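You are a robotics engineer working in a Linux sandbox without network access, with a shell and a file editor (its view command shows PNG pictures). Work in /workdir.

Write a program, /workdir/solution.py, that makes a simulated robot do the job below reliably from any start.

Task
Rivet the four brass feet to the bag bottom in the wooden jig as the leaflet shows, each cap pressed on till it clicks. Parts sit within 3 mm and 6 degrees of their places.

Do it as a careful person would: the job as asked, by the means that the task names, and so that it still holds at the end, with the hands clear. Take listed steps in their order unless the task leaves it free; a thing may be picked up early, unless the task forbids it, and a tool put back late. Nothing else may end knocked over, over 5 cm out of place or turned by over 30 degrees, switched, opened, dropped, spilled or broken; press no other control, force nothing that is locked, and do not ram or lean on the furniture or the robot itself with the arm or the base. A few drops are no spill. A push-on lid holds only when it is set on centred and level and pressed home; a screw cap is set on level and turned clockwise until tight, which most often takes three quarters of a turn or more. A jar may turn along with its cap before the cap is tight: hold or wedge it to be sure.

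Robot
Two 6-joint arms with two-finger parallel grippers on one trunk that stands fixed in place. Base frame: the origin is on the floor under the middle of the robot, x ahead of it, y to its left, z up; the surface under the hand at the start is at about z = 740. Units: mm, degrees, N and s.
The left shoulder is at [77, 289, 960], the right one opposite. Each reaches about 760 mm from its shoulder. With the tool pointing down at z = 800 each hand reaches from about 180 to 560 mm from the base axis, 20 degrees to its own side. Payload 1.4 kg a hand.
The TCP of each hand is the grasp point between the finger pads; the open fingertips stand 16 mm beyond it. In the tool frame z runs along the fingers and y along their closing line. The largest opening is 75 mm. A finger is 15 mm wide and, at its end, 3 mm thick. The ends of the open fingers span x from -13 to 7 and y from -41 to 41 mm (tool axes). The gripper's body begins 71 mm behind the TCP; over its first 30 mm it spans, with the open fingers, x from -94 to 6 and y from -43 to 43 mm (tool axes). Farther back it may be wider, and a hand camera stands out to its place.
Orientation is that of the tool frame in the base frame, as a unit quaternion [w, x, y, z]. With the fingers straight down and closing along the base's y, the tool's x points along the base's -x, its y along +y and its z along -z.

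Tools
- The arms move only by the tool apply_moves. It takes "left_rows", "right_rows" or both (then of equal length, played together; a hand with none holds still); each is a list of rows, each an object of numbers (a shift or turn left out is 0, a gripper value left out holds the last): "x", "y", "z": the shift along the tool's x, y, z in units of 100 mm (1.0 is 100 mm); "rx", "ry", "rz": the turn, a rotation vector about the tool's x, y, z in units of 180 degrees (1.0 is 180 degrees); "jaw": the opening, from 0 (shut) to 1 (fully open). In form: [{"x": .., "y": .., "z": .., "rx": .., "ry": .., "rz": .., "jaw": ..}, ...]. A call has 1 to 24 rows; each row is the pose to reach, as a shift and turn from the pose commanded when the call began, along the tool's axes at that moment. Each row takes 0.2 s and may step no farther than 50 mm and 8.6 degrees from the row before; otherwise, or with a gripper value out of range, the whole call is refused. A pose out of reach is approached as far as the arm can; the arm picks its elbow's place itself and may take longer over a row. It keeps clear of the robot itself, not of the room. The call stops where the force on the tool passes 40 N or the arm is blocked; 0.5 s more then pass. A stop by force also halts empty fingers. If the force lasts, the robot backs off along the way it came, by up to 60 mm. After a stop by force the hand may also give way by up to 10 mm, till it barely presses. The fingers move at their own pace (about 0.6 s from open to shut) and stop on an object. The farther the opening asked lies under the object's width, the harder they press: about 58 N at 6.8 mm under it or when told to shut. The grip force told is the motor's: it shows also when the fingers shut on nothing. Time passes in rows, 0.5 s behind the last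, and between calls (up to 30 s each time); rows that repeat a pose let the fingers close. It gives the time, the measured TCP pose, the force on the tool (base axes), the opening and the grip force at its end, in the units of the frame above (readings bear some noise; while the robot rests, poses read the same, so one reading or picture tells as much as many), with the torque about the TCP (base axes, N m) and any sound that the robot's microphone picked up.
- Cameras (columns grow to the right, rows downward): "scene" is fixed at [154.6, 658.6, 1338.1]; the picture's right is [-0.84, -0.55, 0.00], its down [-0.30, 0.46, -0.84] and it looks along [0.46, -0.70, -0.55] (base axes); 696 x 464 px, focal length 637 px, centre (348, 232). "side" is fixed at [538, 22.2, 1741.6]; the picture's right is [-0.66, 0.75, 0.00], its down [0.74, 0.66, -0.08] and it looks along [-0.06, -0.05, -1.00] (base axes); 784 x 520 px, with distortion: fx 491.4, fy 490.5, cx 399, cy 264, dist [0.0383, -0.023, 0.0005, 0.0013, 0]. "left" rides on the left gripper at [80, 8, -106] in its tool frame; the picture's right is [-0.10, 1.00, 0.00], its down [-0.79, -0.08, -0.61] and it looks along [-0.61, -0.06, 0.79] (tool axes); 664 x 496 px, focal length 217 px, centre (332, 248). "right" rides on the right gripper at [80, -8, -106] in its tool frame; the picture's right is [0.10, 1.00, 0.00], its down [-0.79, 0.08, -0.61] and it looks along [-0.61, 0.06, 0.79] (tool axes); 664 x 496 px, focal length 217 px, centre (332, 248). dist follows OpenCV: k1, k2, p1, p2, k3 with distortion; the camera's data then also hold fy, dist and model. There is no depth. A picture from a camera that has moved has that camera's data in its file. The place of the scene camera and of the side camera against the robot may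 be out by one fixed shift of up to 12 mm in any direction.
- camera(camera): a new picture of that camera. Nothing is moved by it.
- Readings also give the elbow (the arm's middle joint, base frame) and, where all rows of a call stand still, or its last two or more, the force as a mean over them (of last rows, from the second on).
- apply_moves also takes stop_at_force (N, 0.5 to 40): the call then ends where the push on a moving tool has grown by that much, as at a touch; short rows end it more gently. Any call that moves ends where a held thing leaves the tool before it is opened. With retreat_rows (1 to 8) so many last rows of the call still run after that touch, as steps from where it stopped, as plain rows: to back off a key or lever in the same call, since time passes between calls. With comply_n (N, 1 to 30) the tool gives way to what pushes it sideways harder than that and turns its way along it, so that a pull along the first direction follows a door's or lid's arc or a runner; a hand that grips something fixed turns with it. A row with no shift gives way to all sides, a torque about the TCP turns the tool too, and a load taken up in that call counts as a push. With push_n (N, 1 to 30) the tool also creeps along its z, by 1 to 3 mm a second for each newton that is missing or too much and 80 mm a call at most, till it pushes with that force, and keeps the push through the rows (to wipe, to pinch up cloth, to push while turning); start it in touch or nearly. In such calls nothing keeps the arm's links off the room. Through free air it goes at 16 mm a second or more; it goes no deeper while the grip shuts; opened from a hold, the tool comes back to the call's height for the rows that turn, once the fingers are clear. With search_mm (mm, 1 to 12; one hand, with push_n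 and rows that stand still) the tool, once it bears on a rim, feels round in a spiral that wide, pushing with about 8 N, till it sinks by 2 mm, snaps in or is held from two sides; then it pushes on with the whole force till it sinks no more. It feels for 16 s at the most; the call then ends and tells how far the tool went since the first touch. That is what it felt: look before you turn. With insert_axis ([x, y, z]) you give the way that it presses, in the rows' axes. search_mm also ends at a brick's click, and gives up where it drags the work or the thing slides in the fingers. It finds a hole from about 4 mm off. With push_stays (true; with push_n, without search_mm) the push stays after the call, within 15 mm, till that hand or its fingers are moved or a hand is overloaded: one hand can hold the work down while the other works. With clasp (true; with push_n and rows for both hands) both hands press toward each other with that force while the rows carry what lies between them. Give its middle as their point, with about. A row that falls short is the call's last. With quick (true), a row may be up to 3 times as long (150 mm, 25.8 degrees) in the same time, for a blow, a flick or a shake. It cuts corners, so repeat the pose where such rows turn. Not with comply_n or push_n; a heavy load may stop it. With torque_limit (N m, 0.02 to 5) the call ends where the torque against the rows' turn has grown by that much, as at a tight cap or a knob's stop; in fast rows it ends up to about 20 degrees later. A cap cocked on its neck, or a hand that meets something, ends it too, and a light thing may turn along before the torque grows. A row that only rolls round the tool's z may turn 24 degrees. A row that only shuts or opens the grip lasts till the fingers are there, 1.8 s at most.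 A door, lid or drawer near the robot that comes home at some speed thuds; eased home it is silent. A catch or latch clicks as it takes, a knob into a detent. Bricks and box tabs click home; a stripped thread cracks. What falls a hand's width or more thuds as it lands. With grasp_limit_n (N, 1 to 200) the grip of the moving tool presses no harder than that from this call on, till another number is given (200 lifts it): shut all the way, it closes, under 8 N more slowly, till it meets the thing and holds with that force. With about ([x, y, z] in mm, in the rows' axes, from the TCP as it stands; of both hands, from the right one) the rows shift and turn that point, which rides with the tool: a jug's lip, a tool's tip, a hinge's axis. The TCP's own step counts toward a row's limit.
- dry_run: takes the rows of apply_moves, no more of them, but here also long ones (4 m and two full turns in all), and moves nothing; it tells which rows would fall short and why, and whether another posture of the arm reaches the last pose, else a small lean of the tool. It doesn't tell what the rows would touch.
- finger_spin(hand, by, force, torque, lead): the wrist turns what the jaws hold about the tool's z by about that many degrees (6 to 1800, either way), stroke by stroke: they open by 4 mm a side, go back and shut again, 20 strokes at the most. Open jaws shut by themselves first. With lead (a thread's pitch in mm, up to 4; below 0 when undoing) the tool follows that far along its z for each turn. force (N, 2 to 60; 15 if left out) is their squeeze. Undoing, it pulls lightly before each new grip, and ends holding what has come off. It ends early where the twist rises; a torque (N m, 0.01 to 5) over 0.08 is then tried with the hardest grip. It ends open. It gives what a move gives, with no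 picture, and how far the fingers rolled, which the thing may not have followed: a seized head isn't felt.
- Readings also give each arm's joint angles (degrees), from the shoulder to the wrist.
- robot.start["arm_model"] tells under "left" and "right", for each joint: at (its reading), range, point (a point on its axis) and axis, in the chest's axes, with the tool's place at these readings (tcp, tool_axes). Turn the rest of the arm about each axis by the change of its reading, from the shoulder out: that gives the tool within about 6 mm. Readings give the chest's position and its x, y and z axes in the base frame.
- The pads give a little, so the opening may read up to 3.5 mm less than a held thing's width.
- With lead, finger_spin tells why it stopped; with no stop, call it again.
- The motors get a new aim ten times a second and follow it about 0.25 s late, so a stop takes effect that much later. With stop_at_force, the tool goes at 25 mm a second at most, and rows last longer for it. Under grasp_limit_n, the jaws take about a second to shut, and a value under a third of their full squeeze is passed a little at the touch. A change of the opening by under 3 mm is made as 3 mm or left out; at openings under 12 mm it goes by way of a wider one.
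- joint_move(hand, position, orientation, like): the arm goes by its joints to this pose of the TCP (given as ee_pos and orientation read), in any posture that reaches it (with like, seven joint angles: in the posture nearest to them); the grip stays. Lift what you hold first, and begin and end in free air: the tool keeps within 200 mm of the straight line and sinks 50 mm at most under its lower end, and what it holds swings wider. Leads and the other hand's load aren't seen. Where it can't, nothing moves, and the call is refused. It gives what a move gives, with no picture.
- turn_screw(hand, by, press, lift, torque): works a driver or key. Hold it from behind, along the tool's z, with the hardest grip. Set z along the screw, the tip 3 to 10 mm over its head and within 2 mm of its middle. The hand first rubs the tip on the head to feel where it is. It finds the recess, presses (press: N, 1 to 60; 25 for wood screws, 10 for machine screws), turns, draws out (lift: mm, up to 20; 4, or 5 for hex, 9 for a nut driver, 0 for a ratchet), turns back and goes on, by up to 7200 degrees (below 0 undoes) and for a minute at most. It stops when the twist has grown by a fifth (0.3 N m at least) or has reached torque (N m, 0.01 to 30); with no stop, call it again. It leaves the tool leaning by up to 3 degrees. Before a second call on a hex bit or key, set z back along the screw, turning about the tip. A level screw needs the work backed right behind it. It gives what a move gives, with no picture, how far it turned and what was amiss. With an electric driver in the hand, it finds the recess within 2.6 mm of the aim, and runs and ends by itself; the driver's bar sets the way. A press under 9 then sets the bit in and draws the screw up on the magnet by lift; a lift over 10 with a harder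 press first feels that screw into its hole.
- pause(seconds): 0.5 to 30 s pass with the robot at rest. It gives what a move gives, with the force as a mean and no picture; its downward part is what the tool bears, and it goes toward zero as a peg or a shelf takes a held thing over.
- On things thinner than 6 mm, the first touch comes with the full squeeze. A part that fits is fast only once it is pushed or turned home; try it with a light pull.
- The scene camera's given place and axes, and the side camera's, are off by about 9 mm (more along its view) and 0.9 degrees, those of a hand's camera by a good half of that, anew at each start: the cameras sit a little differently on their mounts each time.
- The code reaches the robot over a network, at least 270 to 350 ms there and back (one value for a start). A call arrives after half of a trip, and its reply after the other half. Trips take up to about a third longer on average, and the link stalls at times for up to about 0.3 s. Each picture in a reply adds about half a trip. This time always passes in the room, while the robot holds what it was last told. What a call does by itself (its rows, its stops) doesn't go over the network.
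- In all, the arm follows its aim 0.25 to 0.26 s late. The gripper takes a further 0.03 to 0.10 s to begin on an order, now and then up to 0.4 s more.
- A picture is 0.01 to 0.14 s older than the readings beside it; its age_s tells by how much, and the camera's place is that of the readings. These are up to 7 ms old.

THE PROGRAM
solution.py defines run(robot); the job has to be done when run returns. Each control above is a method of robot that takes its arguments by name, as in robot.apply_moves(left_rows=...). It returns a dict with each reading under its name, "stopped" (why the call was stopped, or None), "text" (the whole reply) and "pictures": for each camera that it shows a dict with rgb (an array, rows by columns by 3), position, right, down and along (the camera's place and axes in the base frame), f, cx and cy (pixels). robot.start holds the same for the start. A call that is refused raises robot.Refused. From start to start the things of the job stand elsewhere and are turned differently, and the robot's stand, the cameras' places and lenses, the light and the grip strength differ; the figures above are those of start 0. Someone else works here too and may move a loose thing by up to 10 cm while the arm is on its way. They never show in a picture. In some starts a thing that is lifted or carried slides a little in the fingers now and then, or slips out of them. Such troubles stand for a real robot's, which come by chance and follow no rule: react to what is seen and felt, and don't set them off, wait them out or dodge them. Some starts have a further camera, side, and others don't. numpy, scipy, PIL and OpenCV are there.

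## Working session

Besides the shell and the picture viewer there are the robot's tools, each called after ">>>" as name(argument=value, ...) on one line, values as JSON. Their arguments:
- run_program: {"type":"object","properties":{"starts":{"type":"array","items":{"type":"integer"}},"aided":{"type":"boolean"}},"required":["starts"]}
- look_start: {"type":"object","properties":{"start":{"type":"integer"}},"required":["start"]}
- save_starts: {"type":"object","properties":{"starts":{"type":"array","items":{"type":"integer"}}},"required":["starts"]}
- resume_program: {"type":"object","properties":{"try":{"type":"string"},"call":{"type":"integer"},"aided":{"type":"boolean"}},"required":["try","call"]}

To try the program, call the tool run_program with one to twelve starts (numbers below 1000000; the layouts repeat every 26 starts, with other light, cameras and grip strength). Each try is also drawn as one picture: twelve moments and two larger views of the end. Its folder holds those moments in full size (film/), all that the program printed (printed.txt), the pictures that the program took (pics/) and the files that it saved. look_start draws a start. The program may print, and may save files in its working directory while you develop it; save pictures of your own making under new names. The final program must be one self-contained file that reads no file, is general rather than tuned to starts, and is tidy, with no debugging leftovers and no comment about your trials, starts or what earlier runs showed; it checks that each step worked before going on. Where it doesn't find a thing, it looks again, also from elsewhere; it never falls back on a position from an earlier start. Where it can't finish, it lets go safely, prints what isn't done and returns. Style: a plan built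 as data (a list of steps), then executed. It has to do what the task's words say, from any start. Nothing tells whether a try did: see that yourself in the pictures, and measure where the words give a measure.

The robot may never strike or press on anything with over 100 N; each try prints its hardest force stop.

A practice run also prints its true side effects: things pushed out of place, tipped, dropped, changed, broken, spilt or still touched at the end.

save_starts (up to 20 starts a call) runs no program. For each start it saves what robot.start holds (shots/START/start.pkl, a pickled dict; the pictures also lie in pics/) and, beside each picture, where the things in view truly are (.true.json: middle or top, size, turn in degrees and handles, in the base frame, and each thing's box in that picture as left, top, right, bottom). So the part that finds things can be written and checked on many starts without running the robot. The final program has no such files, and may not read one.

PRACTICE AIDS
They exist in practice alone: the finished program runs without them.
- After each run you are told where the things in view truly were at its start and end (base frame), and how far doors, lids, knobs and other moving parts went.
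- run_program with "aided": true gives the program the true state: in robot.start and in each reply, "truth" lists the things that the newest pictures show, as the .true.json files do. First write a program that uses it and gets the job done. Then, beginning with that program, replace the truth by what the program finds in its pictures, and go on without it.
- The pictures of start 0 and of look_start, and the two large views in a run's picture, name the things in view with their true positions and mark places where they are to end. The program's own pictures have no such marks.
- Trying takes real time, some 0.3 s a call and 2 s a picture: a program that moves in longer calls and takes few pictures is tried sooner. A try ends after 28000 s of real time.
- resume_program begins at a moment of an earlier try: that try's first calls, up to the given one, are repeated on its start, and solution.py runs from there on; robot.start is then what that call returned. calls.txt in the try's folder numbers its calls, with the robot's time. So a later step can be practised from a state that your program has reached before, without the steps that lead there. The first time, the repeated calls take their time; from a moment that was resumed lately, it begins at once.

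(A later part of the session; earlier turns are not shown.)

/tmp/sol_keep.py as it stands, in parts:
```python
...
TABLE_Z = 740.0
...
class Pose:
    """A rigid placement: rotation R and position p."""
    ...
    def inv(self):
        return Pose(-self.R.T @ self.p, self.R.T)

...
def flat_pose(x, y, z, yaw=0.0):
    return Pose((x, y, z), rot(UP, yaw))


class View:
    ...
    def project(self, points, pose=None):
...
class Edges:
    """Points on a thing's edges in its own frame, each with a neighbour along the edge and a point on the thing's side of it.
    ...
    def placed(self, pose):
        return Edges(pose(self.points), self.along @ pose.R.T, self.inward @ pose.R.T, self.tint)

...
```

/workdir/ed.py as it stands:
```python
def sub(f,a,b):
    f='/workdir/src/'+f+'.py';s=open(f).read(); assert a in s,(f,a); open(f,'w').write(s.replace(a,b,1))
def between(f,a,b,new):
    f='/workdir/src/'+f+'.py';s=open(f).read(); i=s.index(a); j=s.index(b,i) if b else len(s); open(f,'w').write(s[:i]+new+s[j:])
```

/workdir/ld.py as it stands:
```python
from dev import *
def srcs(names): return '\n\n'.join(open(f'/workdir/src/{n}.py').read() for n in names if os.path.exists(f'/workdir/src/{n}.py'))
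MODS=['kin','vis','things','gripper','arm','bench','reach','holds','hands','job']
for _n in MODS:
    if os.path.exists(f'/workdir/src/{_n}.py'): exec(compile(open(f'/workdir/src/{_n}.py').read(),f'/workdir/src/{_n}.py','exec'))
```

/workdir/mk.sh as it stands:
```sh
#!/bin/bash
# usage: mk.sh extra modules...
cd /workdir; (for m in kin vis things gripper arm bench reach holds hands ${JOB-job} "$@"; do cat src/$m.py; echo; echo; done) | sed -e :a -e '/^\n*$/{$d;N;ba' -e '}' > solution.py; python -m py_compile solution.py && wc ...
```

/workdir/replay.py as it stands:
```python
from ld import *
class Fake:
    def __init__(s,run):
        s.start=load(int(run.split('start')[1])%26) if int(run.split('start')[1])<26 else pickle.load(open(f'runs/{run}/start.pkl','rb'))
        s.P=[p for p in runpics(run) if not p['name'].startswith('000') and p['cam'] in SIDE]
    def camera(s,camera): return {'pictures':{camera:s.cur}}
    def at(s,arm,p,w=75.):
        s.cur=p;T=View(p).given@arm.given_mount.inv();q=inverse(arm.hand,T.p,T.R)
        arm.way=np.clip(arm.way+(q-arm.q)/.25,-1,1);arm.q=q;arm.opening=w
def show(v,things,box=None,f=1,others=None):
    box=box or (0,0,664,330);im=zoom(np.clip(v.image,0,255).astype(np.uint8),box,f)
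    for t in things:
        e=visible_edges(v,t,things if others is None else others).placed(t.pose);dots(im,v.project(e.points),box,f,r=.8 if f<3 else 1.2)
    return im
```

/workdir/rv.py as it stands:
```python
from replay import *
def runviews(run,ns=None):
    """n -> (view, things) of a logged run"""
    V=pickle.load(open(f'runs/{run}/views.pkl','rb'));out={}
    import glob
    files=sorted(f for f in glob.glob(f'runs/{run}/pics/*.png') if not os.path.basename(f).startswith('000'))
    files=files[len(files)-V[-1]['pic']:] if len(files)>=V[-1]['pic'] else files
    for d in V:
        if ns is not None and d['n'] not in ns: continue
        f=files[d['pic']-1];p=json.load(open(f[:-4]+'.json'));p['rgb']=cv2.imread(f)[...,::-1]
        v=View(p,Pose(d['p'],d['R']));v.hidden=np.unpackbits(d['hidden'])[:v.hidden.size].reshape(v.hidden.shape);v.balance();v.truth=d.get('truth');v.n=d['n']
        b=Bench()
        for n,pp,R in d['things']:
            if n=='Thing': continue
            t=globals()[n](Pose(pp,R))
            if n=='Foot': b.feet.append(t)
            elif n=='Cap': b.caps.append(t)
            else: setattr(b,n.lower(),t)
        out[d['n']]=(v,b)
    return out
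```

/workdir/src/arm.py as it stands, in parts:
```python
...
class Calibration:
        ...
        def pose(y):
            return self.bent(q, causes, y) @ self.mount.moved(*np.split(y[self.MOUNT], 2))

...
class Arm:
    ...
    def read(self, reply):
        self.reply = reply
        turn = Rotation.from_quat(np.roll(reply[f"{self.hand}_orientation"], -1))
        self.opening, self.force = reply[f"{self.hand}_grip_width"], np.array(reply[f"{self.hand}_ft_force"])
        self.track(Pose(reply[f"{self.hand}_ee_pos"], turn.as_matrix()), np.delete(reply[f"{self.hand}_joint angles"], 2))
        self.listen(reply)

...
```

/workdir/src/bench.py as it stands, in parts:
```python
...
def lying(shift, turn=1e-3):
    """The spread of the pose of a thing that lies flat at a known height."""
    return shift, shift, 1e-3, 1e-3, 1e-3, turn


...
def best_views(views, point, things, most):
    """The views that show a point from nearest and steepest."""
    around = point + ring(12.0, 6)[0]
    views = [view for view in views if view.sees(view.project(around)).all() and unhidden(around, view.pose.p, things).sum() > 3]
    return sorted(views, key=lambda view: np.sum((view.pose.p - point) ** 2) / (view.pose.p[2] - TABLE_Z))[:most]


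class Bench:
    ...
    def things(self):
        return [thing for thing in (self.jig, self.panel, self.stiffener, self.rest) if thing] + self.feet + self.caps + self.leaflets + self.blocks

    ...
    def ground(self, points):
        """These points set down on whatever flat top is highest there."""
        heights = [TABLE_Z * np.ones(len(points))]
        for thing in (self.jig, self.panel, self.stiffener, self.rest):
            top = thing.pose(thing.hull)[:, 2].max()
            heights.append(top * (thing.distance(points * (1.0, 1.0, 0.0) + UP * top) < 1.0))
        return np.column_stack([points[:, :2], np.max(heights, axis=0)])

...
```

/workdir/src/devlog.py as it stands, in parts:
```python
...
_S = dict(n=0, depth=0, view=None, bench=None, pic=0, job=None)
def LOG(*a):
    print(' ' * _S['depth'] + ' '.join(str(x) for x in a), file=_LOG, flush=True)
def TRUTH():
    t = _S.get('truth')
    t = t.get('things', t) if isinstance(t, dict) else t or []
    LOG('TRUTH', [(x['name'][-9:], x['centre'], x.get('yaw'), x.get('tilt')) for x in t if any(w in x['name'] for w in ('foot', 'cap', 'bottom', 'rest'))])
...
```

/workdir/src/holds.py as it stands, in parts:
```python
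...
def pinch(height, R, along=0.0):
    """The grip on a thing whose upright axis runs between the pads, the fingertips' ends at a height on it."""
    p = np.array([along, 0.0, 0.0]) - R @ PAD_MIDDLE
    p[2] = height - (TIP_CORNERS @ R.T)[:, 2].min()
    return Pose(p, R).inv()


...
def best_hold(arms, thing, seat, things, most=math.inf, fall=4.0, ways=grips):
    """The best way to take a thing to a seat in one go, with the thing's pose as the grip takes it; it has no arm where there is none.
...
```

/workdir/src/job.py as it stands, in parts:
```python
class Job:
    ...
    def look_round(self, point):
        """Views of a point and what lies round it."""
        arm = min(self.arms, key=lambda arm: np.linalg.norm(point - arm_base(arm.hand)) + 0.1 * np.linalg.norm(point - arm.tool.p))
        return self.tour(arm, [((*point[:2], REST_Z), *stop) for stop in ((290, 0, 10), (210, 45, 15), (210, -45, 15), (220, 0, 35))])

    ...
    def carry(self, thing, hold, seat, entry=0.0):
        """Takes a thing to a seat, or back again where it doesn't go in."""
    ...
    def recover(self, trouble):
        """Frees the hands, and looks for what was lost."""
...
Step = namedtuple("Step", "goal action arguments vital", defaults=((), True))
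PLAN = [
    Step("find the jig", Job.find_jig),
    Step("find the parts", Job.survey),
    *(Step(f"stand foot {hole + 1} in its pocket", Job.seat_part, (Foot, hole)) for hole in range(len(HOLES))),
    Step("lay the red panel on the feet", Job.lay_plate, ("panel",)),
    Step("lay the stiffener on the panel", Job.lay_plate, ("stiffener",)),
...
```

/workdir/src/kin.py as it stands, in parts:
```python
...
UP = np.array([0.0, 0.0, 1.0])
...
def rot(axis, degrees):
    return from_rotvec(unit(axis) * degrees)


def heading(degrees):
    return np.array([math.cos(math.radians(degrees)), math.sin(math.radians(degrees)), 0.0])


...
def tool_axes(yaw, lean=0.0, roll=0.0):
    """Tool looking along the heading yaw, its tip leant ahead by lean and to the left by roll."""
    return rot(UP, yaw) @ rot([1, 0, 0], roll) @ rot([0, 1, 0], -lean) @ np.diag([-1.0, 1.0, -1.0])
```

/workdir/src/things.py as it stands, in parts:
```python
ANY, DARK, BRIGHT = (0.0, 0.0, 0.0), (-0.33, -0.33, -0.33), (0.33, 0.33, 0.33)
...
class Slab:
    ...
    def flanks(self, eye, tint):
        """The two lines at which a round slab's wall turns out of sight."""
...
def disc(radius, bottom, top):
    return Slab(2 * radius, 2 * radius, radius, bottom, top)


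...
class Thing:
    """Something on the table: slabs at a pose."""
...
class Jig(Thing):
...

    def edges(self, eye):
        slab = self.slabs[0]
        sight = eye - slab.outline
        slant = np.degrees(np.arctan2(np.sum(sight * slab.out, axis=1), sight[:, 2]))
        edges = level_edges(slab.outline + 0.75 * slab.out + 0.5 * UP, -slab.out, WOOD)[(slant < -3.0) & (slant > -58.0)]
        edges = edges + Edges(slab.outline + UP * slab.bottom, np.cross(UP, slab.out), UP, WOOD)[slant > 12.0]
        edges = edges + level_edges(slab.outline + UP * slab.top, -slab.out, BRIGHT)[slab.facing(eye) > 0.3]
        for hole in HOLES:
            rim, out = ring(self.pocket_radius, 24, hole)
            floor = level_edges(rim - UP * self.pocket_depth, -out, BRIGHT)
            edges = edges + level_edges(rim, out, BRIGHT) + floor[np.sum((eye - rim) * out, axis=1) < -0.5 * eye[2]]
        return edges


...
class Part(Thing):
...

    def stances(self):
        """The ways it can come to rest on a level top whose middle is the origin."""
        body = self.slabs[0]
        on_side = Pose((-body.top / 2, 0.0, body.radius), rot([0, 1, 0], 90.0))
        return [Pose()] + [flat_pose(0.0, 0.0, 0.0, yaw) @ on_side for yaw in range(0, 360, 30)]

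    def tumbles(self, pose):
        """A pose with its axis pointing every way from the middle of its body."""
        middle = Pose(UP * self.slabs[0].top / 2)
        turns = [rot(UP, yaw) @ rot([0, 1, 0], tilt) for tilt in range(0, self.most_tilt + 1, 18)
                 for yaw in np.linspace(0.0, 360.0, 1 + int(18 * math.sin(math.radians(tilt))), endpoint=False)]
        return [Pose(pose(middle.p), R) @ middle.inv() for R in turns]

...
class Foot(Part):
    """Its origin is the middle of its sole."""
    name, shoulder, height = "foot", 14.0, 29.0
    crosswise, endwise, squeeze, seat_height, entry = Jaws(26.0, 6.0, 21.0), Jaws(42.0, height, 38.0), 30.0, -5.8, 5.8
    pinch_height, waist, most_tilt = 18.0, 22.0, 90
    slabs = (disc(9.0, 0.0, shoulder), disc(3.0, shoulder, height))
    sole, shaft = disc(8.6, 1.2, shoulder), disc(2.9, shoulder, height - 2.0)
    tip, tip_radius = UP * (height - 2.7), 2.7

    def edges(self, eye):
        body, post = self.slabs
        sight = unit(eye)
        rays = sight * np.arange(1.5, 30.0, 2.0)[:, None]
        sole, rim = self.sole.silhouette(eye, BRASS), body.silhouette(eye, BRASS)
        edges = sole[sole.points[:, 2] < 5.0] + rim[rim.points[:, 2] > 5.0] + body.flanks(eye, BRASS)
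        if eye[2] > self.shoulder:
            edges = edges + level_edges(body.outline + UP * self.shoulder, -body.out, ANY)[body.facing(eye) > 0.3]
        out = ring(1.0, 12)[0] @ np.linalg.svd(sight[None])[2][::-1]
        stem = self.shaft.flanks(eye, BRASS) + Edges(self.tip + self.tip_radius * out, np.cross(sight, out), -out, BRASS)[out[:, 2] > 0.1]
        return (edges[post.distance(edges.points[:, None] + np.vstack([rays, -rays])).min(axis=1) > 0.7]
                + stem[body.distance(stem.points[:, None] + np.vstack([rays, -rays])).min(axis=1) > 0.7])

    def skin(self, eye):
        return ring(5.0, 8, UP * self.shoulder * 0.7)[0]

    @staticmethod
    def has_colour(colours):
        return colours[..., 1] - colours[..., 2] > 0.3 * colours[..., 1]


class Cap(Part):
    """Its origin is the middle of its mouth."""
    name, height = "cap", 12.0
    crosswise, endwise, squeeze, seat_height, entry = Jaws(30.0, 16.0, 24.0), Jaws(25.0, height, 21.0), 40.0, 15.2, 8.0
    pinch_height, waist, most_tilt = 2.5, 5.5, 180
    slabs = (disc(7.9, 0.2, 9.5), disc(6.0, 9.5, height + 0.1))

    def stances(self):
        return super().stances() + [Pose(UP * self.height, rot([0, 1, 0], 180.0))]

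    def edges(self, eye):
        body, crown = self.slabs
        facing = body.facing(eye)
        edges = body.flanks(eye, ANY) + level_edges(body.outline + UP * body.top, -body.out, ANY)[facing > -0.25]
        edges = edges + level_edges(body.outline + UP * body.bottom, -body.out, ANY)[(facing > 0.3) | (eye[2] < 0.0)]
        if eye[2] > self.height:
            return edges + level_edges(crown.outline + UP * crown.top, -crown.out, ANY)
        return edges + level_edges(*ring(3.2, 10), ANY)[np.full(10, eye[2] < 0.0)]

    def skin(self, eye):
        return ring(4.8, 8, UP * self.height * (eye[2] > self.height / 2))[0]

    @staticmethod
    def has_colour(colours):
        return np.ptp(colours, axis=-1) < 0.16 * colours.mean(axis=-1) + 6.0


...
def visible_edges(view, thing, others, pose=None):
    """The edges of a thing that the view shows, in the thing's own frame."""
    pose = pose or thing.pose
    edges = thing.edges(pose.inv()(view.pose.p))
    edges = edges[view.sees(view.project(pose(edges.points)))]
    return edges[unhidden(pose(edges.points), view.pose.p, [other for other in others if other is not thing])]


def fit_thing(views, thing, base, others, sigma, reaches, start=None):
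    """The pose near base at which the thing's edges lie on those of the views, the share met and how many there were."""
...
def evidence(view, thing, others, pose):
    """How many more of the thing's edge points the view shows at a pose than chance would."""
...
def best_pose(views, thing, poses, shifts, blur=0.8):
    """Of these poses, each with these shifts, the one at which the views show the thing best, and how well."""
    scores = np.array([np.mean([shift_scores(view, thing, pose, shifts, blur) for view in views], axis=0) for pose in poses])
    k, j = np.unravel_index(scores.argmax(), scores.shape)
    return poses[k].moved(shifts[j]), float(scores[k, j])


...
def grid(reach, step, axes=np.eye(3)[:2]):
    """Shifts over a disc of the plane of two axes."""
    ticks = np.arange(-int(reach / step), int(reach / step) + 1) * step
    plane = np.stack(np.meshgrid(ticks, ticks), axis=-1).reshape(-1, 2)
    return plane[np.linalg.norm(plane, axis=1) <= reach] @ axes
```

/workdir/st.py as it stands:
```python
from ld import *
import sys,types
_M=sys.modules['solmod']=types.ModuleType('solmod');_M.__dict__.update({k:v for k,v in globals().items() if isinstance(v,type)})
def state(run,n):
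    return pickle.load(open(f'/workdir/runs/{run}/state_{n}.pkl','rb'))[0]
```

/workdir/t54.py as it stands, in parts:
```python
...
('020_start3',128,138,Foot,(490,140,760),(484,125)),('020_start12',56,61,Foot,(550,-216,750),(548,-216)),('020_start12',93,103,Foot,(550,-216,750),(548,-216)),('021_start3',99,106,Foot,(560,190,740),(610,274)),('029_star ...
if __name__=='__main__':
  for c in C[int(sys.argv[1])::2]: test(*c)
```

```bash
cd /workdir; export OMP_NUM_THREADS=1; cat > src/probe7.py <<'E'
def _tip(job):
    bench = job.bench
    for cap in list(bench.caps):
        try:
            ways = lambda thing: [(0.0, pinch(4.0, tool_axes(0.0, 50.0)))]
            best = None
            for sign in (1, -1):
                tilted = rot([0, 1, 0], sign * 70.0)
                seat = Pose(cap.pose.p - UP * (cap.hull @ tilted[2]).min(), tilted)
                hold = best_hold(job.arms, cap, seat, bench.things, ways=ways)
                if hold.arm and (best is None or hold.cost < best[0].cost): best = (hold, seat)
            if not best:
                LOG('no hold', cap.pose.p); continue
            job.carry(cap, *best)
            bench.caps.remove(cap)
            job.look_round(cap.pose.p)
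            LOG('TIPPED', cap.pose.p.round(1), cap.pose.R[:, 2], _S['n']); TRUTH()
            bench.blocks.append(Thing(flat_pose(*cap.pose.p[:2], TABLE_Z), (disc(25.0, 0.0, 16.0),)))
            _TIPPED.append(bench.blocks[-1])
        except Trouble as t:
            LOG('tip trouble', t); job.recover(t)
    for b in _TIPPED: bench.blocks.remove(b)
    job.missed_at = None
_TIPPED = []
PLAN[2:-1] = [Step('tip', _tip)]
E
./mk.sh devlog probe7
```

```text
2277 solution.py
```

>>> run_program(starts=[10,11,15,16], aided=true)

```text
start 10: the program ran to its end; ended at 213 s after 110 calls; force stops 0; side effects: none; picture: runs/032_start10/film.png
truly, at the start (base frame, mm): red bottom panel middle [557.0, -22.0, 755.0], turned -82.0 degrees; bottom stiffener middle [643.0, -10.0, 756.0], turned -82.0 degrees; brass bag foot middle [551.0, 157.0, 754.0], turned 104.0 degrees; brass bag foot middle [529.0, 221.0, 754.0], turned 104.0 degrees; brass bag foot middle [326.0, -24.0, 754.0], turned -116.0 degrees; brass bag foot middle [574.0, 199.0, 754.0], turned -27.0 degrees; rivet cap middle [516.0, 129.0, 746.0], turned -102.0 degrees; rivet cap middle [636.0, -207.0, 746.0], turned 41.0 degrees; rivet cap middle [561.0, -202.0, 746.0], turned 91.0 degrees; rivet cap middle [502.0, -315.0, 746.0], turned 142.0 degrees; black cord lock plunger middle [460.0, 337.0, 763.0], turned -90.0 degrees; panel rest middle [601.0, -16.0, 747.0], turned -82.0 degrees; teal cord lock plunger middle [520.0, 337.0, 763.0], turned -90.0 degrees; cord lock spring middle [460.0, 393.0, 755.0], turned -90.0 degrees; spring block middle [520.0, 365.0, 746.0], turned -90.0 degrees; cord lock spring middle [520.0, 393.0, 755.0], turned -90.0 degrees
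truly, at the end (base frame, mm): red bottom panel middle [557.0, -22.0, 755.0], turned -82.0 degrees; bottom stiffener middle [643.0, -10.0, 756.0], turned -82.0 degrees; brass bag foot middle [551.0, 157.0, 754.0], turned 104.0 degrees; brass bag foot middle [529.0, 221.0, 754.0], turned 104.0 degrees; brass bag foot middle [326.0, -24.0, 754.0], turned -116.0 degrees; brass bag foot middle [574.0, 199.0, 754.0], turned -27.0 degrees; rivet cap middle [509.0, 123.0, 748.0], turned 151.0 degrees; rivet cap middle [653.0, -204.0, 746.0], turned 8.0 degrees; rivet cap middle [554.0, -202.0, 746.0], turned -179.0 degrees; rivet cap middle [506.0, -316.0, 746.0], turned 145.0 degrees; spring block middle [520.0, 365.0, 746.0], turned -90.0 degrees; red cord lock plunger middle [580.0, 337.0, 763.0], turned -90.0 degrees; barrel block middle [520.0, 755.0, 746.0], turned -90.0 degrees
All four feet are riveted.
calls 110 cpu 18

start 11: the program ran to its end; ended at 202 s after 97 calls; force stops 0; side effects: none; picture: runs/032_start11/film.png
truly, at the start (base frame, mm): red bottom panel middle [555.0, 39.0, 755.0], turned -87.0 degrees; bottom stiffener middle [642.0, 44.0, 756.0], turned -87.0 degrees; brass bag foot middle [502.0, 248.0, 754.0], turned 172.0 degrees; brass bag foot middle [485.0, 175.0, 754.0], turned -180.0 degrees; brass bag foot middle [372.0, 71.0, 754.0], turned 91.0 degrees; brass bag foot middle [649.0, 228.0, 754.0], turned -90.0 degrees; rivet cap middle [629.0, -209.0, 746.0], turned 106.0 degrees; rivet cap middle [484.0, -105.0, 746.0], turned -101.0 degrees; rivet cap middle [497.0, -181.0, 746.0], turned 119.0 degrees; rivet cap middle [382.0, 15.0, 746.0], turned 31.0 degrees; black cord lock plunger middle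 [460.0, 387.0, 763.0], turned -90.0 degrees; teal cord lock plunger middle [520.0, 387.0, 763.0], turned -90.0 degrees; panel rest middle [600.0, 41.0, 747.0], turned -87.0 degrees; cord lock spring middle [460.0, 443.0, 755.0], turned -90.0 degrees; spring block middle [520.0, 415.0, 746.0], turned -90.0 degrees; red cord lock plunger middle [580.0, 387.0, 763.0], turned -90.0 degrees
truly, at the end (base frame, mm): red bottom panel middle [555.0, 39.0, 755.0], turned -87.0 degrees; bottom stiffener middle [642.0, 44.0, 756.0], turned -87.0 degrees; brass bag foot middle [502.0, 248.0, 754.0], turned 172.0 degrees; brass bag foot middle [485.0, 175.0, 754.0], turned -180.0 degrees; brass bag foot middle [372.0, 71.0, 754.0], turned 91.0 degrees; brass bag foot middle [649.0, 228.0, 754.0], turned -90.0 degrees; rivet cap middle [629.0, -209.0, 746.0], turned 106.0 degrees; rivet cap middle [494.0, -128.0, 746.0], turned -119.0 degrees; rivet cap middle [488.0, -168.0, 748.0], turned -152.0 degrees; rivet cap middle [317.0, -52.0, 746.0], turned 23.0 degrees; spring block middle [520.0, 415.0, 746.0], turned -90.0 degrees; red cord lock plunger middle [580.0, 387.0, 763.0], turned -90.0 degrees; cord lock spring middle [580.0, 443.0, 755.0], turned -90.0 degrees
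All four feet are riveted.
calls 97 cpu 23

start 15: the program ran to its end; ended at 304 s after 149 calls; force stops 0; side effects: none; picture: runs/032_start15/film.png
truly, at the start (base frame, mm): red bottom panel middle [578.0, 79.0, 755.0], turned -93.0 degrees; bottom stiffener middle [665.0, 75.0, 756.0], turned -93.0 degrees; brass bag foot middle [595.0, 310.0, 754.0], turned 19.0 degrees; brass bag foot middle [302.0, 149.0, 754.0], turned 153.0 degrees; brass bag foot middle [559.0, 224.0, 754.0], turned 154.0 degrees; brass bag foot middle [592.0, 263.0, 754.0], turned -170.0 degrees; rivet cap middle [358.0, 4.0, 746.0], turned -29.0 degrees; rivet cap middle [319.0, 77.0, 746.0], turned 24.0 degrees; rivet cap middle [445.0, -246.0, 746.0], turned 90.0 degrees; rivet cap middle [377.0, 81.0, 746.0], turned 38.0 degrees; black cord lock plunger middle [460.0, 437.0, 763.0], turned -90.0 degrees; teal cord lock plunger middle [520.0, 437.0, 763.0], turned -90.0 degrees; cord lock spring middle [460.0, 493.0, 755.0], turned -90.0 degrees; spring block middle [520.0, 465.0, 746.0], turned -90.0 degrees; red cord lock plunger middle [580.0, 437.0, 763.0], turned -90.0 degrees; cord lock spring middle [520.0, 493.0, 755.0], turned -90.0 degrees
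truly, at the end (base frame, mm): red bottom panel middle [578.0, 79.0, 755.0], turned -93.0 degrees; bottom stiffener middle [665.0, 75.0, 756.0], turned -93.0 degrees; brass bag foot middle [595.0, 310.0, 754.0], turned 19.0 degrees; brass bag foot middle [302.0, 149.0, 754.0], turned 153.0 degrees; brass bag foot middle [559.0, 224.0, 754.0], turned 154.0 degrees; brass bag foot middle [592.0, 263.0, 754.0], turned -170.0 degrees; rivet cap middle [377.0, -5.0, 746.0], turned -143.0 degrees; rivet cap middle [320.0, 63.0, 748.0], turned 17.0 degrees; rivet cap middle [453.0, -256.0, 748.0], turned 51.0 degrees; rivet cap middle [375.0, 66.0, 748.0], turned -12.0 degrees; black cord lock plunger middle [460.0, 437.0, 763.0], turned -90.0 degrees; cord lock spring middle [460.0, 493.0, 755.0], turned -90.0 degrees; teal cord lock plunger middle [520.0, 437.0, 763.0], turned -90.0 degrees; cord lock spring middle [520.0, 493.0, 755.0], turned -90.0 degrees; spring block middle [520.0, 465.0, 746.0], turned -90.0 degrees; red cord lock plunger middle [580.0, 437.0, 763.0], turned -90.0 degrees
All four feet are riveted.
calls 149 cpu 25

start 16: the program ran to its end; ended at 202 s after 100 calls; force stops 0; side effects: none; picture: runs/032_start16/film.png
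truly, at the start (base frame, mm): red bottom panel middle [574.0, -32.0, 755.0], turned -87.0 degrees; bottom stiffener middle [661.0, -28.0, 756.0], turned -87.0 degrees; brass bag foot middle [500.0, 135.0, 754.0], turned 20.0 degrees; brass bag foot middle [367.0, 16.0, 754.0], turned 135.0 degrees; brass bag foot middle [470.0, 199.0, 754.0], turned -101.0 degrees; brass bag foot middle [574.0, 237.0, 754.0], turned -8.0 degrees; rivet cap middle [478.0, -212.0, 746.0], turned -88.0 degrees; rivet cap middle [513.0, 79.0, 746.0], turned 119.0 degrees; rivet cap middle [621.0, -236.0, 746.0], turned -106.0 degrees; rivet cap middle [403.0, -180.0, 746.0], turned -56.0 degrees; cord lock spring middle [460.0, 393.0, 755.0], turned -90.0 degrees; black cord lock plunger middle [460.0, 337.0, 763.0], turned -90.0 degrees; cord lock spring middle [520.0, 393.0, 755.0], turned -90.0 degrees; teal cord lock plunger middle [520.0, 337.0, 763.0], turned -90.0 degrees; spring block middle [520.0, 365.0, 746.0], turned -90.0 degrees; cord lock spring middle [580.0, 393.0, 755.0], turned -90.0 degrees
truly, at the end (base frame, mm): red bottom panel middle [574.0, -32.0, 755.0], turned -87.0 degrees; bottom stiffener middle [661.0, -28.0, 756.0], turned -87.0 degrees; brass bag foot middle [500.0, 135.0, 754.0], turned 20.0 degrees; brass bag foot middle [367.0, 16.0, 754.0], turned 135.0 degrees; brass bag foot middle [470.0, 199.0, 754.0], turned -101.0 degrees; brass bag foot middle [574.0, 237.0, 754.0], turned -8.0 degrees; rivet cap middle [500.0, -292.0, 746.0], turned -78.0 degrees; rivet cap middle [513.0, 79.0, 746.0], turned 119.0 degrees; rivet cap middle [606.0, -256.0, 746.0], turned 162.0 degrees; rivet cap middle [421.0, -198.0, 746.0], turned -156.0 degrees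; cord lock spring middle [460.0, 393.0, 755.0], turned -90.0 degrees; black cord lock plunger middle [460.0, 337.0, 763.0], turned -90.0 degrees; cord lock spring middle [520.0, 393.0, 755.0], turned -90.0 degrees; teal cord lock plunger middle [520.0, 337.0, 763.0], turned -90.0 degrees; spring block middle [520.0, 365.0, 746.0], turned -90.0 degrees; cord lock spring middle [580.0, 393.0, 755.0], turned -90.0 degrees
All four feet are riveted.
calls 100 cpu 21
```

```bash
cd /workdir; for s in 10 11 15 16; do echo "--- $s"; grep -n "TIPPED\|TRUTH\|no hold\|trouble\|TAKE\|load at" runs/032_start$s/log.txt | python -c "
import sys,re
for l in sys.stdin:
    if 'TRUTH' in l: print('   ',re.findall(r\"'rivet cap', (\[[^\]]*\], [^,]*, \d+)\",l))
    elif 'load at' not in l: print(l.strip()[:130])
"; done
```

```text
--- 10
73: TAKE left cap at [520. 116. 740.] cost 1.3 lean50 roll0 yaw-15 grip [ 8.1  0.  20. ] q [ 22.  39. 124. -35.  94.   5.]
111: TIPPED [520.3 116.1 747.4] [-0.47 -0.81  0.34] 64
    ['[509.0, 123.0, 748.0], 151.0, 88', '[636.0, -207.0, 746.0], 41.0, 0', '[561.0, -202.0, 746.0], 91.0, 0', '[502.0, -315.0, 746.0], 142.0, 0']
113: TAKE right cap at [ 578. -213.  740.] cost 1.4 lean50 roll0 yaw15 grip [ 8.1  0.  20. ] q [ 10.  42. 119. -33.  87.  -0.]
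138: tip trouble the cap is not where it was
    ['[509.0, 123.0, 748.0], 151.0, 88', '[636.0, -207.0, 746.0], 41.0, 0', '[556.0, -196.0, 770.0], -156.0, 70', '[502.0, -315.0, 746.0], 142.0, 0']
143: TAKE right cap at [ 653. -213.  740.] cost 1.7 lean50 roll0 yaw15 grip [ 8.1  0.  20. ] q [  8.  52.  97. -21.  86.  -2.]
155: tip trouble the cap is not where it was
    ['[509.0, 123.0, 748.0], 151.0, 88', '[636.0, -207.0, 746.0], 41.0, 0', '[554.0, -202.0, 746.0], -179.0, 0', '[502.0, -315.0, 746.0], 142.0, 0']
160: TAKE right cap at [ 524. -328.  740.] cost 1.1 lean50 roll0 yaw-0 grip [ 8.1  0.  20. ] q [ -3.  34. 137. -44.  89.   1.]
172: tip trouble the cap is not where it was
    ['[509.0, 123.0, 748.0], 151.0, 88', '[653.0, -204.0, 746.0], 8.0, 0', '[554.0, -202.0, 746.0], -179.0, 0', '[502.0, -315.0, 746.0], 142.0, 0']
    ['[509.0, 123.0, 748.0], 151.0, 88', '[653.0, -204.0, 746.0], 8.0, 0', '[554.0, -202.0, 746.0], -179.0, 0', '[502.0, -315.0, 746.0], 142.0, 0']
--- 11
73: TAKE left cap at [381.   7. 740.] cost 1.1 lean50 roll0 yaw-45 grip [ 8.1  0.  20. ] q [ 40.  34. 138. -43.  85.  -3.]
81: tip trouble the cap is not where it was
    ['[629.0, -209.0, 746.0], 106.0, 0', '[484.0, -105.0, 746.0], -101.0, 0', '[497.0, -181.0, 746.0], 119.0, 0', '[317.0, -52.0, 746.0], 23.0, 0']
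86: TAKE right cap at [ 483. -114.  740.] cost 1.4 lean50 roll0 yaw30 grip [ 8.1  0.  20. ] q [ 23.  38. 128. -36.  85.  -3.]
125: TIPPED [ 482.5 -114.3  747.4] [ 0.47 -0.81  0.34] 71
    ['[629.0, -209.0, 746.0], 106.0, 0', '[494.0, -128.0, 746.0], -119.0, 180', '[497.0, -181.0, 746.0], 119.0, 0', '[317.0, -52.0, 746.0], 23.0, 0']
127: TAKE right cap at [ 494. -190.  740.] cost 1.2 lean50 roll0 yaw15 grip [ 8.1  0.  20. ] q [ 15.  36. 132. -38.  91.   2.]
164: TIPPED [ 494.2 -189.8  747.4] [-0.24  0.91  0.34] 96
    ['[629.0, -209.0, 746.0], 106.0, 0', '[494.0, -128.0, 746.0], -119.0, 180', '[488.0, -168.0, 748.0], -152.0, 122', '[317.0, -52.0, 746.0], 23.0, 0']
166: no hold [ 624.2  -219.18  740.  ]
    ['[629.0, -209.0, 746.0], 106.0, 0', '[494.0, -128.0, 746.0], -119.0, 180', '[488.0, -168.0, 748.0], -152.0, 122', '[317.0, -52.0, 746.0], 23.0, 0']
--- 15
73: TAKE left cap at [317.  65. 740.] cost 0.9 lean50 roll-0 yaw-30 grip [ 8.1  0.  20. ] q [ 43.  26. 159. -56.  96.  10.]
110: TIPPED [317.2  65.4 747.4] [ 0.   -0.94  0.34] 63
    ['[358.0, 4.0, 746.0], -29.0, 0', '[320.0, 63.0, 748.0], 17.0, 122', '[445.0, -246.0, 746.0], 90.0, 0', '[377.0, 81.0, 746.0], 38.0, 0']
112: TAKE right cap at [362.  -5. 740.] cost 1.1 lean50 roll0 yaw45 grip [ 8.1  0.  20. ] q [ 50.  32. 140. -47.  98.   7.]
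151: TIPPED [362.3  -5.5 747.4] [ 0.91 -0.24  0.34] 92
    ['[377.0, -5.0, 746.0], -143.0, 180', '[320.0, 63.0, 748.0], 17.0, 122', '[445.0, -246.0, 746.0], 90.0, 0', '[377.0, 81.0, 746.0], 38.0, 0']
153: TAKE left cap at [375.  73. 740.] cost 1.2 lean50 roll-0 yaw-45 grip [ 8.1  0.  20. ] q [ 28.  31. 146. -45.  73. -10.]
192: TIPPED [375.3  73.  747.4] [ 0.   -0.94  0.34] 121
    ['[377.0, -5.0, 746.0], -143.0, 180', '[320.0, 63.0, 748.0], 17.0, 122', '[445.0, -246.0, 746.0], 90.0, 0', '[375.0, 66.0, 748.0], -12.0, 122']
194: TAKE right cap at [ 467. -247.  740.] cost 1.0 lean50 roll0 yaw15 grip [ 8.1  0.  20. ] q [  8.  27. 152. -54.  89.  -1.]
231: TIPPED [ 466.9 -247.2  747.4] [ 0.66 -0.66  0.34] 148
    ['[377.0, -5.0, 746.0], -143.0, 180', '[320.0, 63.0, 748.0], 17.0, 122', '[453.0, -256.0, 748.0], 51.0, 123', '[375.0, 66.0, 748.0], -12.0, 122']
    ['[377.0, -5.0, 746.0], -143.0, 180', '[320.0, 63.0, 748.0], 17.0, 122', '[453.0, -256.0, 748.0], 51.0, 123', '[375.0, 66.0, 748.0], -12.0, 122']
--- 16
73: TAKE right cap at [ 426. -215.  740.] cost 1.0 lean50 roll0 yaw15 grip [ 8.1  0.  20. ] q [ 22.  28. 154. -52.  96.   1.]
114: TIPPED [ 426.3 -215.4  747.4] [ 0.66 -0.66  0.34] 66
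    ['[478.0, -212.0, 746.0], -88.0, 0', '[513.0, 79.0, 746.0], 119.0, 0', '[621.0, -236.0, 746.0], -106.0, 0', '[421.0, -198.0, 746.0], -156.0, 180']
116: TAKE right cap at [ 502. -246.  740.] cost 1.1 lean50 roll0 yaw15 grip [ 8.1  0.  20. ] q [ 12.  34. 138. -42.  89.  -6.]
124: tip trouble the cap is not where it was
    ['[500.0, -292.0, 746.0], -78.0, 0', '[513.0, 79.0, 746.0], 119.0, 0', '[621.0, -236.0, 746.0], -106.0, 0', '[421.0, -198.0, 746.0], -156.0, 180']
129: TAKE right cap at [ 643. -270.  740.] cost 1.7 lean50 roll0 yaw-0 grip [ 8.1  0.  20. ] q [  9.  51. 100. -20.  98.   2.]
166: TIPPED [ 642.5 -269.7  747.4] [-0.47 -0.81  0.34] 99
    ['[500.0, -292.0, 746.0], -78.0, 0', '[513.0, 79.0, 746.0], 119.0, 0', '[606.0, -256.0, 746.0], 162.0, 180', '[421.0, -198.0, 746.0], -156.0, 180']
168: no hold [535.02  45.08 740.  ]
    ['[500.0, -292.0, 746.0], -78.0, 0', '[513.0, 79.0, 746.0], 119.0, 0', '[606.0, -256.0, 746.0], 162.0, 180', '[421.0, -198.0, 746.0], -156.0, 180']
```

```bash
cd /workdir; sed -n 113,158p runs/032_start10/log.txt | grep -v "cam \|TRUTH" | cut -c1-200; echo; sed -n 73,82p runs/032_start11/log.txt | cut -c1-200; echo;  sed -n 116,124p runs/032_start16/log.txt | cut -c1-200; cat runs/032_start11/printed.txt | head
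```

```text
 TAKE right cap at [ 578. -213.  740.] cost 1.4 lean50 roll0 yaw15 grip [ 8.1  0.  20. ] q [ 10.  42. 119. -33.  87.  -0.]
  look #67 
    fit cap [ 578.1 -212.   740. ] d[-0.4   0.74 -0.   -0.    0.   -0.  ] share 0.90 n59
  glide #68 t146 F[-1. -0.  0.] w29.7 g0 to [ 568.4 -214.6  773. ] err [-1.35 -0.05 -2.3  -0.1   0.3  -0.07]
  look #69 
    fit cap [ 579.5 -212.4  740. ] d[ 1.41 -0.35  0.    0.    0.   -0.  ] share 0.92 n59
  glide #70 t148 F[-0.  1. -0.] w29.7 g0 to [ 569.8 -215.   759. ] err [-0.53  0.72 -0.3  -0.08  0.2  -0.07]
  CALL #71 t149 F[-0.  0.  0.] w14.5 g35 {'grasp_limit_n': 40.0} [] [551.2, -200.8, 766.3]
  look #72 
    fit cap [ 579.1 -211.6  740.2] d[-0.05 -0.05 -0.11  0.02  0.01 -0.02] share 0.62 n34
 glide #73 t152 F[ 1. -0. -0.] w14.5 g36 to [ 570.2 -214.   781.8] err [ 0.59 -0.26  1.72  0.15 -0.37 -0.  ]
 look #74 anchored
   load at [ 579.6 -211.9  763. ] tilt 0.4 grip [ 9.26 -0.04 19.62]
 PUT cap at [ 578.5 -212.8  747.4]
  look #77 
    fit cap [ 578.5 -210.5  760. ] d[  0.06  -0.15  -7.6  -11.06  -6.42  -0.1 ] share 0.76 n46
    load at [ 578.5 -210.5  760. ] tilt 82.8 grip [ 6.84  0.05 26.82]
  CALL #78 t162 F[-2. -0.  0.] w0.0 g0 {} ['stopped in row 4 (right hand): the held thing left the tool; the commanded pose is now the measured one'] [553.2, -191.6, 779.8]
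  !! play Lost('the cap is not where it was')
  !! glide Lost('the cap is not where it was')
  !! put Lost('the cap is not where it was')
 tip trouble the cap is not where it was
 RECOVER #78 Lost('the cap is not where it was')
  CALL #82 t167 F[-0. -0.  0.] w23.7 g0 {'position': [305.5, 455.3, 930.6]} [] [305.8, 455.4, 930.9]
  CALL #83 t168 F[-0.  1.  1.] w23.9 g0 {'position': [552.2, -191.1, 825.2]} [] [552.5, -191.1, 826.1]
 TAKE right cap at [ 653. -213.  740.] cost 1.7 lean50 roll0 yaw15 grip [ 8.1  0.  20. ] q [  8.  52.  97. -21.  86.  -2.]
  look #85 
    fit cap [ 652.9 -214.5  740. ] d[-0.07 -1.45 -0.    0.    0.    0.  ] share 0.93 n58
  glide #86 t176 F[-2. -1.  2.] w29.9 g0 to [ 643.1 -217.1  773. ] err [-0.95 -0.16 -1.19  0.04  0.1  -0.01]
  look #87 
    fit cap [ 649.9 -215.2  740. ] d[-3.   -0.73 -0.   -0.   -0.    0.  ] share 0.93 n59
  glide #88 t178 F[-2.  0.  1.] w29.9 g0 to [ 640.1 -217.8  759. ] err [ 0.23 -0.42  0.84  0.09 -0.16 -0.01]
  CALL #89 t180 F[-1.  0.  0.] w0.0 g0 {'grasp_limit_n': 40.0} [] [622.1, -210.0, 769.5]
  CALL #90 t181 F[-0.  1.  0.] w0.0 g0 {'grasp_limit_n': 40.0} [] [622.3, -209.7, 769.9]
  CALL #91 t183 F[-0. -1. -1.] w0.0 g0 {'grasp_limit_n': 40.0} [] [622.6, -209.3, 770.4]
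  !! take Lost('the cap is not where it was')
 tip trouble the cap is not where it was
 RECOVER #91 Lost('the cap is not where it was')
  CALL #95 t188 F[-0. -1. -1.] w23.7 g0 {'position': [305.8, 455.4, 930.9]} [] [305.8, 455.4, 930.9]
  CALL #96 t190 F[-1. -0. -1.] w23.9 g0 {'position': [624.1, -209.2, 824.1]} [] [624.2, -208.4, 823.5]

 TAKE left cap at [381.   7. 740.] cost 1.1 lean50 roll0 yaw-45 grip [ 8.1  0.  20. ] q [ 40.  34. 138. -43.  85.  -3.]
    cam [-0.42  0.39  0.29 -0.04 -0.2   0.04] share 0.82 n296
  look #38 anchored
    fit cap [392.9  10.1 740. ] d[11.58  3.42  0.    0.    0.    0.  ] share 0.42 n59
    cam [ 0.02 -0.21  0.49  0.05  0.03  0.  ] share 0.92 n368
  look #40 anchored
    fit cap [380.8  -5.3 740. ] d[ -0.59 -11.91   0.    -0.    -0.    -0.  ] share 0.45 n53
  !! take Lost('the cap is not where it was')
 tip trouble the cap is not where it was
 RECOVER #40 Lost('the cap is not where it was')

 TAKE right cap at [ 502. -246.  740.] cost 1.1 lean50 roll0 yaw15 grip [ 8.1  0.  20. ] q [ 12.  34. 138. -42.  89.  -6.]
    cam [-0.42  0.58 -0.08  0.05 -0.07  0.05] share 0.86 n310
  look #68 anchored
    fit cap [ 513.8 -244.7  740. ] d[11.9   1.39 -0.    0.    0.   -0.  ] share 0.02 n58
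    cam [ 0.17  0.35 -0.05  0.03 -0.01 -0.01] share 0.97 n330
  look #70 anchored
    fit cap [ 506.1 -247.5  740. ] d[ 4.2 -1.4  0.   0.   0.   0. ] share 0.00 n53
  !! take Lost('the cap is not where it was')
 tip trouble the cap is not where it was
All four feet are riveted.
calls 97 cpu 23
```

```bash
cd /workdir; export OMP_NUM_THREADS=1; cat > t56.py <<'E'
from st import *
from rv import runviews
import sys,re
# cases: run, first, last, model place, true tilt
CASES=[('031_start6',316,322,(363,-18),89),('032_start10',57,64,(513,111),88),('032_start11',64,71,(492,-137),180),('032_start11',89,96,(485,-177),122),
('032_start15',56,63,(318,51),122),('032_start15',85,92,(381,-14),180),('032_start15',114,121,(373,58),122),('032_start15',141,148,(475,-257),123),('032_start16',59,66,(444,-233),180),('032_start16',92,99,(627,-290),180),
('032_start15',114,121,(318,51),122),('032_start11',64,71,(494,-190),0),('032_start15',56,63,(375,73),0),('032_start16',59,66,(502,-246),0)]
def load(c):
    run,a,b_,P,t=c
    V=runviews(run,range(a,b_+1));P=np.array([*P,747.]);vs=best_views([v for v,_ in V.values()],P,[],4);b=V[max(V)][1];b.caps=[c for c in b.caps if np.linalg.norm(c.pose.p-P)>20]
    return vs,b,P
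def crop(v,P,pose=None,part=None,n=37,k=4):
    u=v.project(P);im=cv2.resize(cv2.getRectSubPix(np.clip(v.image,0,255).astype(np.uint8),(n,n),tuple(map(float,u))),None,fx=k,fy=k,interpolation=cv2.INTER_CUBIC)
    if pose:
        for q in v.project(visible_edges(v,part,[],pose).placed(pose).points): cv2.circle(im,tuple(int(x) for x in (q-u+n/2)*k),1,(0,255,0),-1)
    return im
if __name__=='__main__':
    rows=[]
    for c in CASES:
        vs,b,P=load(c);r=[crop(v,P) for v in vs];r+=[r[0]*0]*(4-len(r));r=np.hstack(r);cv2.putText(r,f'{c[0][9:]} {c[4]}',(2,12),0,.45,(255,255,0));rows.append(r)
    cv2.imwrite('v/m.png',np.hstack([np.vstack(rows[:7]),np.vstack(rows[7:])])[...,::-1])
E
python t56.py
```

```text
(no output)
```

View /workdir/v/m.png

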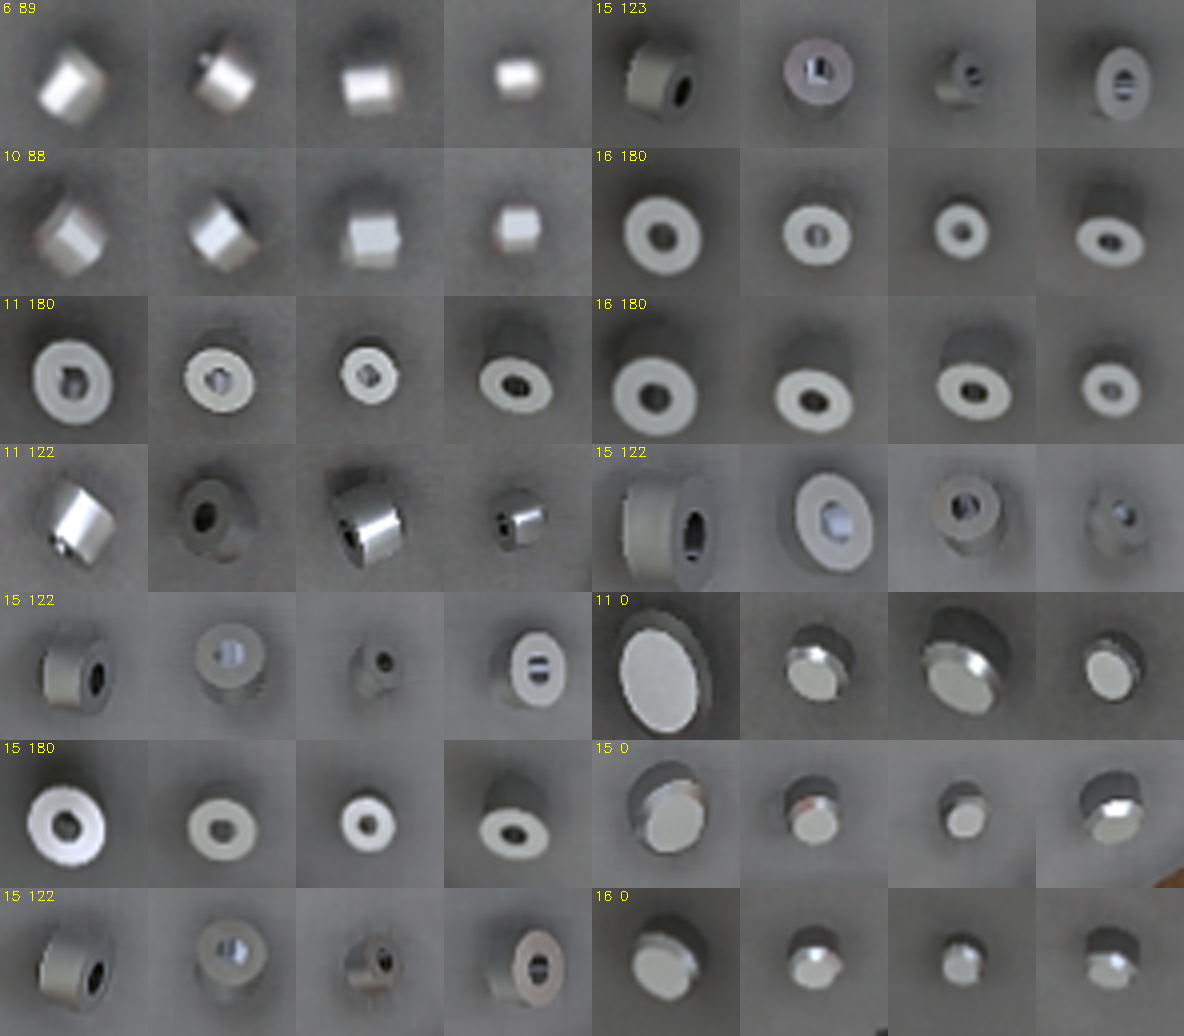

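```bash
cd /workdir; export OMP_NUM_THREADS=1; cp -r src /tmp/src_bak_032; python - <<'E'
from ed import *
import re
s=open('/workdir/src/things.py').read()
s=s.replace("def edges(self, eye):","def edges(self, eye, up):")
s=s.replace("thing.edges(pose.inv()(view.pose.p))","thing.edges(pose.inv()(view.pose.p), pose.R[2])")
open('/workdir/src/things.py','w').write(s)
between('things','    def stances(self):\n        """The ways','    def tumbles','''    def stances(self):
        """The ways it can come to rest on a level top whose middle is the origin."""
        turns = [rot(UP, yaw) @ rot([0, 1, 0], tilt) for tilt in self.resting_tilts for yaw in range(0, 360 if tilt % 180 else 1, 30)]
        return [Pose(-R[:, 2] * (1.0, 1.0, 0.0) * self.slabs[0].top / 2 - UP * (self.hull @ R[2]).min() * (R[2, 2] < 0.9), R) for R in turns]

''')
sub('things','for tilt in range(0, self.most_tilt + 1, 18)','for tilt in range(0, self.resting_tilts[-1] + 1, 18)')
sub('things','pinch_height, waist, most_tilt = 18.0, 22.0, 90','pinch_height, waist, resting_tilts = 18.0, 22.0, (0, 90)')
sub('things','pinch_height, waist, most_tilt = 2.5, 5.5, 180','pinch_height, waist, resting_tilts = 2.5, 5.5, (0, 90, 122, 180)')
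between('things','    def stances(self):\n        return super()','    def edges(self, eye, up):\n        body, crown','''    def gleam(self, eye, up):
        """The edges of the bright band along the wall where the cap lies on its side."""
        body, crown = self.slabs
        top = math.degrees(math.atan2(up[1], up[0]))
        out = np.array([heading(top + angle) for angle in range(-48, 49, 12)])
        out = out[out @ eye > body.radius]
        ends = [(body.radius, body.bottom, UP), (body.radius, body.top, -UP), (crown.radius, crown.top, -UP)]
        arcs = [Edges(radius * out + UP * z, np.cross(UP, out), inward, BRIGHT) for radius, z, inward in ends]
        sides = [Edges(body.radius * heading(top + angle) + np.outer(np.arange(1.5, 9.0, 1.2), UP), UP, up, BRIGHT) for angle in (-30.0, 30.0)]
        return sum(arcs + sides[1:], sides[0])

''')
sub('things','''        body, crown = self.slabs
        facing = body.facing(eye)
        edges = body.flanks(eye, ANY)''','''        if abs(up[2]) < 0.25:
            return self.gleam(eye, up)
        body, crown = self.slabs
        facing = body.facing(eye)
        edges = body.flanks(eye, ANY)''')
E
cat > t57.py <<'E'
from t56 import *
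rows=[]
for c in CASES:
    vs,b,P=load(c);part=Cap(Pose());places=b.ground(P+grid(10,2.0));res=[]
    for s in part.stances():
        r,sc=best_pose(vs,part,[s],places,1.2);r=best_pose(vs,part,[r],grid(2,.7))[0];pose,sh,n=fit_thing(vs,part,r,b.things,lying(2.,8.),(3,2,2))
        res.append((sum(evidence(v,part,b.things,pose) for v in vs)/max(n,100),sc,sh,n,pose,round(Cap(pose).tilt)))
    res.sort(key=lambda r:-r[0]);best=res[0]
    az=lambda r: round(math.degrees(math.atan2(r[4].R[1,2],r[4].R[0,2])))
    txt=[]
    for t in (0,90,122,180):
        r=next(r for r in res if r[5]==t);txt.append(f'{t}: e{r[0]:.2f} r{max(x[1] for x in res if x[5]==t):.2f} s{r[2]:.2f} n{r[3]}'+(f' az{az(r)}' if t%180 else ''))
    opp=[r for r in res if r[5]==best[5] and r[4].R[:2,2]@best[4].R[:2,2]<-.3]
    print(c[0],c[4],'->',best[5],' | '.join(txt),'opp %.2f'%opp[0][0] if opp else '',flush=True)
    r=[crop(v,P,best[4],part) for v in vs];r+=[r[0]*0]*(4-len(r));r=np.hstack(r);cv2.putText(r,f'{c[0][9:]} {c[4]}',(2,12),0,.45,(255,255,0));rows.append(r)
cv2.imwrite('v/m.png',np.hstack([np.vstack(rows[:7]),np.vstack(rows[7:])])[...,::-1])
E
time python t57.py
```

```text
031_start6 89 -> 0 0: e0.43 r0.69 s0.45 n213 | 90: e0.19 r0.46 s0.45 n164 az-33 | 122: e0.24 r0.55 s0.28 n232 az-28 | 180: e0.26 r0.53 s0.45 n236 
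032_start10 88 -> 0 0: e0.40 r0.56 s0.44 n210 | 90: e0.24 r0.41 s0.57 n161 az-117 | 122: e0.23 r0.41 s0.36 n234 az4 | 180: e0.23 r0.47 s0.49 n231 
032_start11 180 -> 180 0: e0.47 r0.67 s0.58 n211 | 90: e0.02 r0.33 s0.46 n164 az30 | 122: e0.34 r0.49 s0.61 n233 az1 | 180: e0.53 r0.70 s0.86 n234 
032_start11 122 -> 122 0: e0.10 r0.36 s0.52 n208 | 90: e-0.03 r0.22 s0.44 n164 az-32 | 122: e0.26 r0.34 s0.78 n242 az116 | 180: e0.17 r0.38 s0.55 n231 opp 0.04
032_start15 122 -> 122 0: e0.11 r0.47 s0.59 n215 | 90: e-0.12 r0.14 s0.39 n161 az-150 | 122: e0.31 r0.48 s0.88 n236 az-89 | 180: e0.13 r0.47 s0.57 n235 opp 0.02
032_start15 180 -> 180 0: e0.44 r0.77 s0.58 n213 | 90: e0.07 r0.38 s0.53 n164 az30 | 122: e0.39 r0.59 s0.60 n238 az33 | 180: e0.54 r0.72 s0.92 n237 
032_start15 122 -> 122 0: e-0.02 r0.39 s0.51 n212 | 90: e-0.15 r0.12 s0.54 n164 az-27 | 122: e0.26 r0.41 s0.88 n240 az-91 | 180: e0.03 r0.37 s0.57 n235 opp 0.01
032_start15 123 -> 122 0: e0.09 r0.31 s0.54 n213 | 90: e-0.13 r0.12 s0.43 n164 az1 | 122: e0.24 r0.32 s0.83 n236 az-37 | 180: e0.06 r0.36 s0.55 n237 opp -0.00
032_start16 180 -> 180 0: e0.47 r0.67 s0.55 n218 | 90: e0.04 r0.33 s0.48 n164 az-3 | 122: e0.42 r0.53 s0.62 n237 az3 | 180: e0.53 r0.68 s0.90 n235 
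032_start16 180 -> 180 0: e0.41 r0.24 s0.64 n222 | 90: e0.00 r0.13 s0.36 n158 az64 | 122: e0.33 r0.24 s0.48 n237 az-2 | 180: e0.47 r0.23 s0.87 n236 
032_start15 122 -> 122 0: e-0.02 r0.37 s0.42 n202 | 90: e-0.16 r0.11 s0.43 n164 az2 | 122: e0.24 r0.42 s0.88 n235 az-88 | 180: e0.10 r0.37 s0.63 n236 opp -0.01
032_start11 0 -> 0 0: e0.52 r0.67 s0.87 n206 | 90: e0.09 r0.32 s0.54 n161 az-63 | 122: e0.13 r0.36 s0.60 n242 az119 | 180: e0.24 r0.49 s0.56 n234 
032_start15 0 -> 0 0: e0.45 r0.76 s0.86 n218 | 90: e0.06 r0.32 s0.59 n164 az-30 | 122: e0.17 r0.47 s0.53 n237 az-57 | 180: e0.35 r0.51 s0.68 n235 
032_start16 0 -> 0 0: e0.46 r0.71 s0.84 n221 | 90: e0.08 r0.43 s0.54 n164 az-30 | 122: e0.21 r0.47 s0.41 n236 az-31 | 180: e0.34 r0.53 s0.71 n235 
real	0m15.027s
user	0m14.746s
sys	0m0.187s
```

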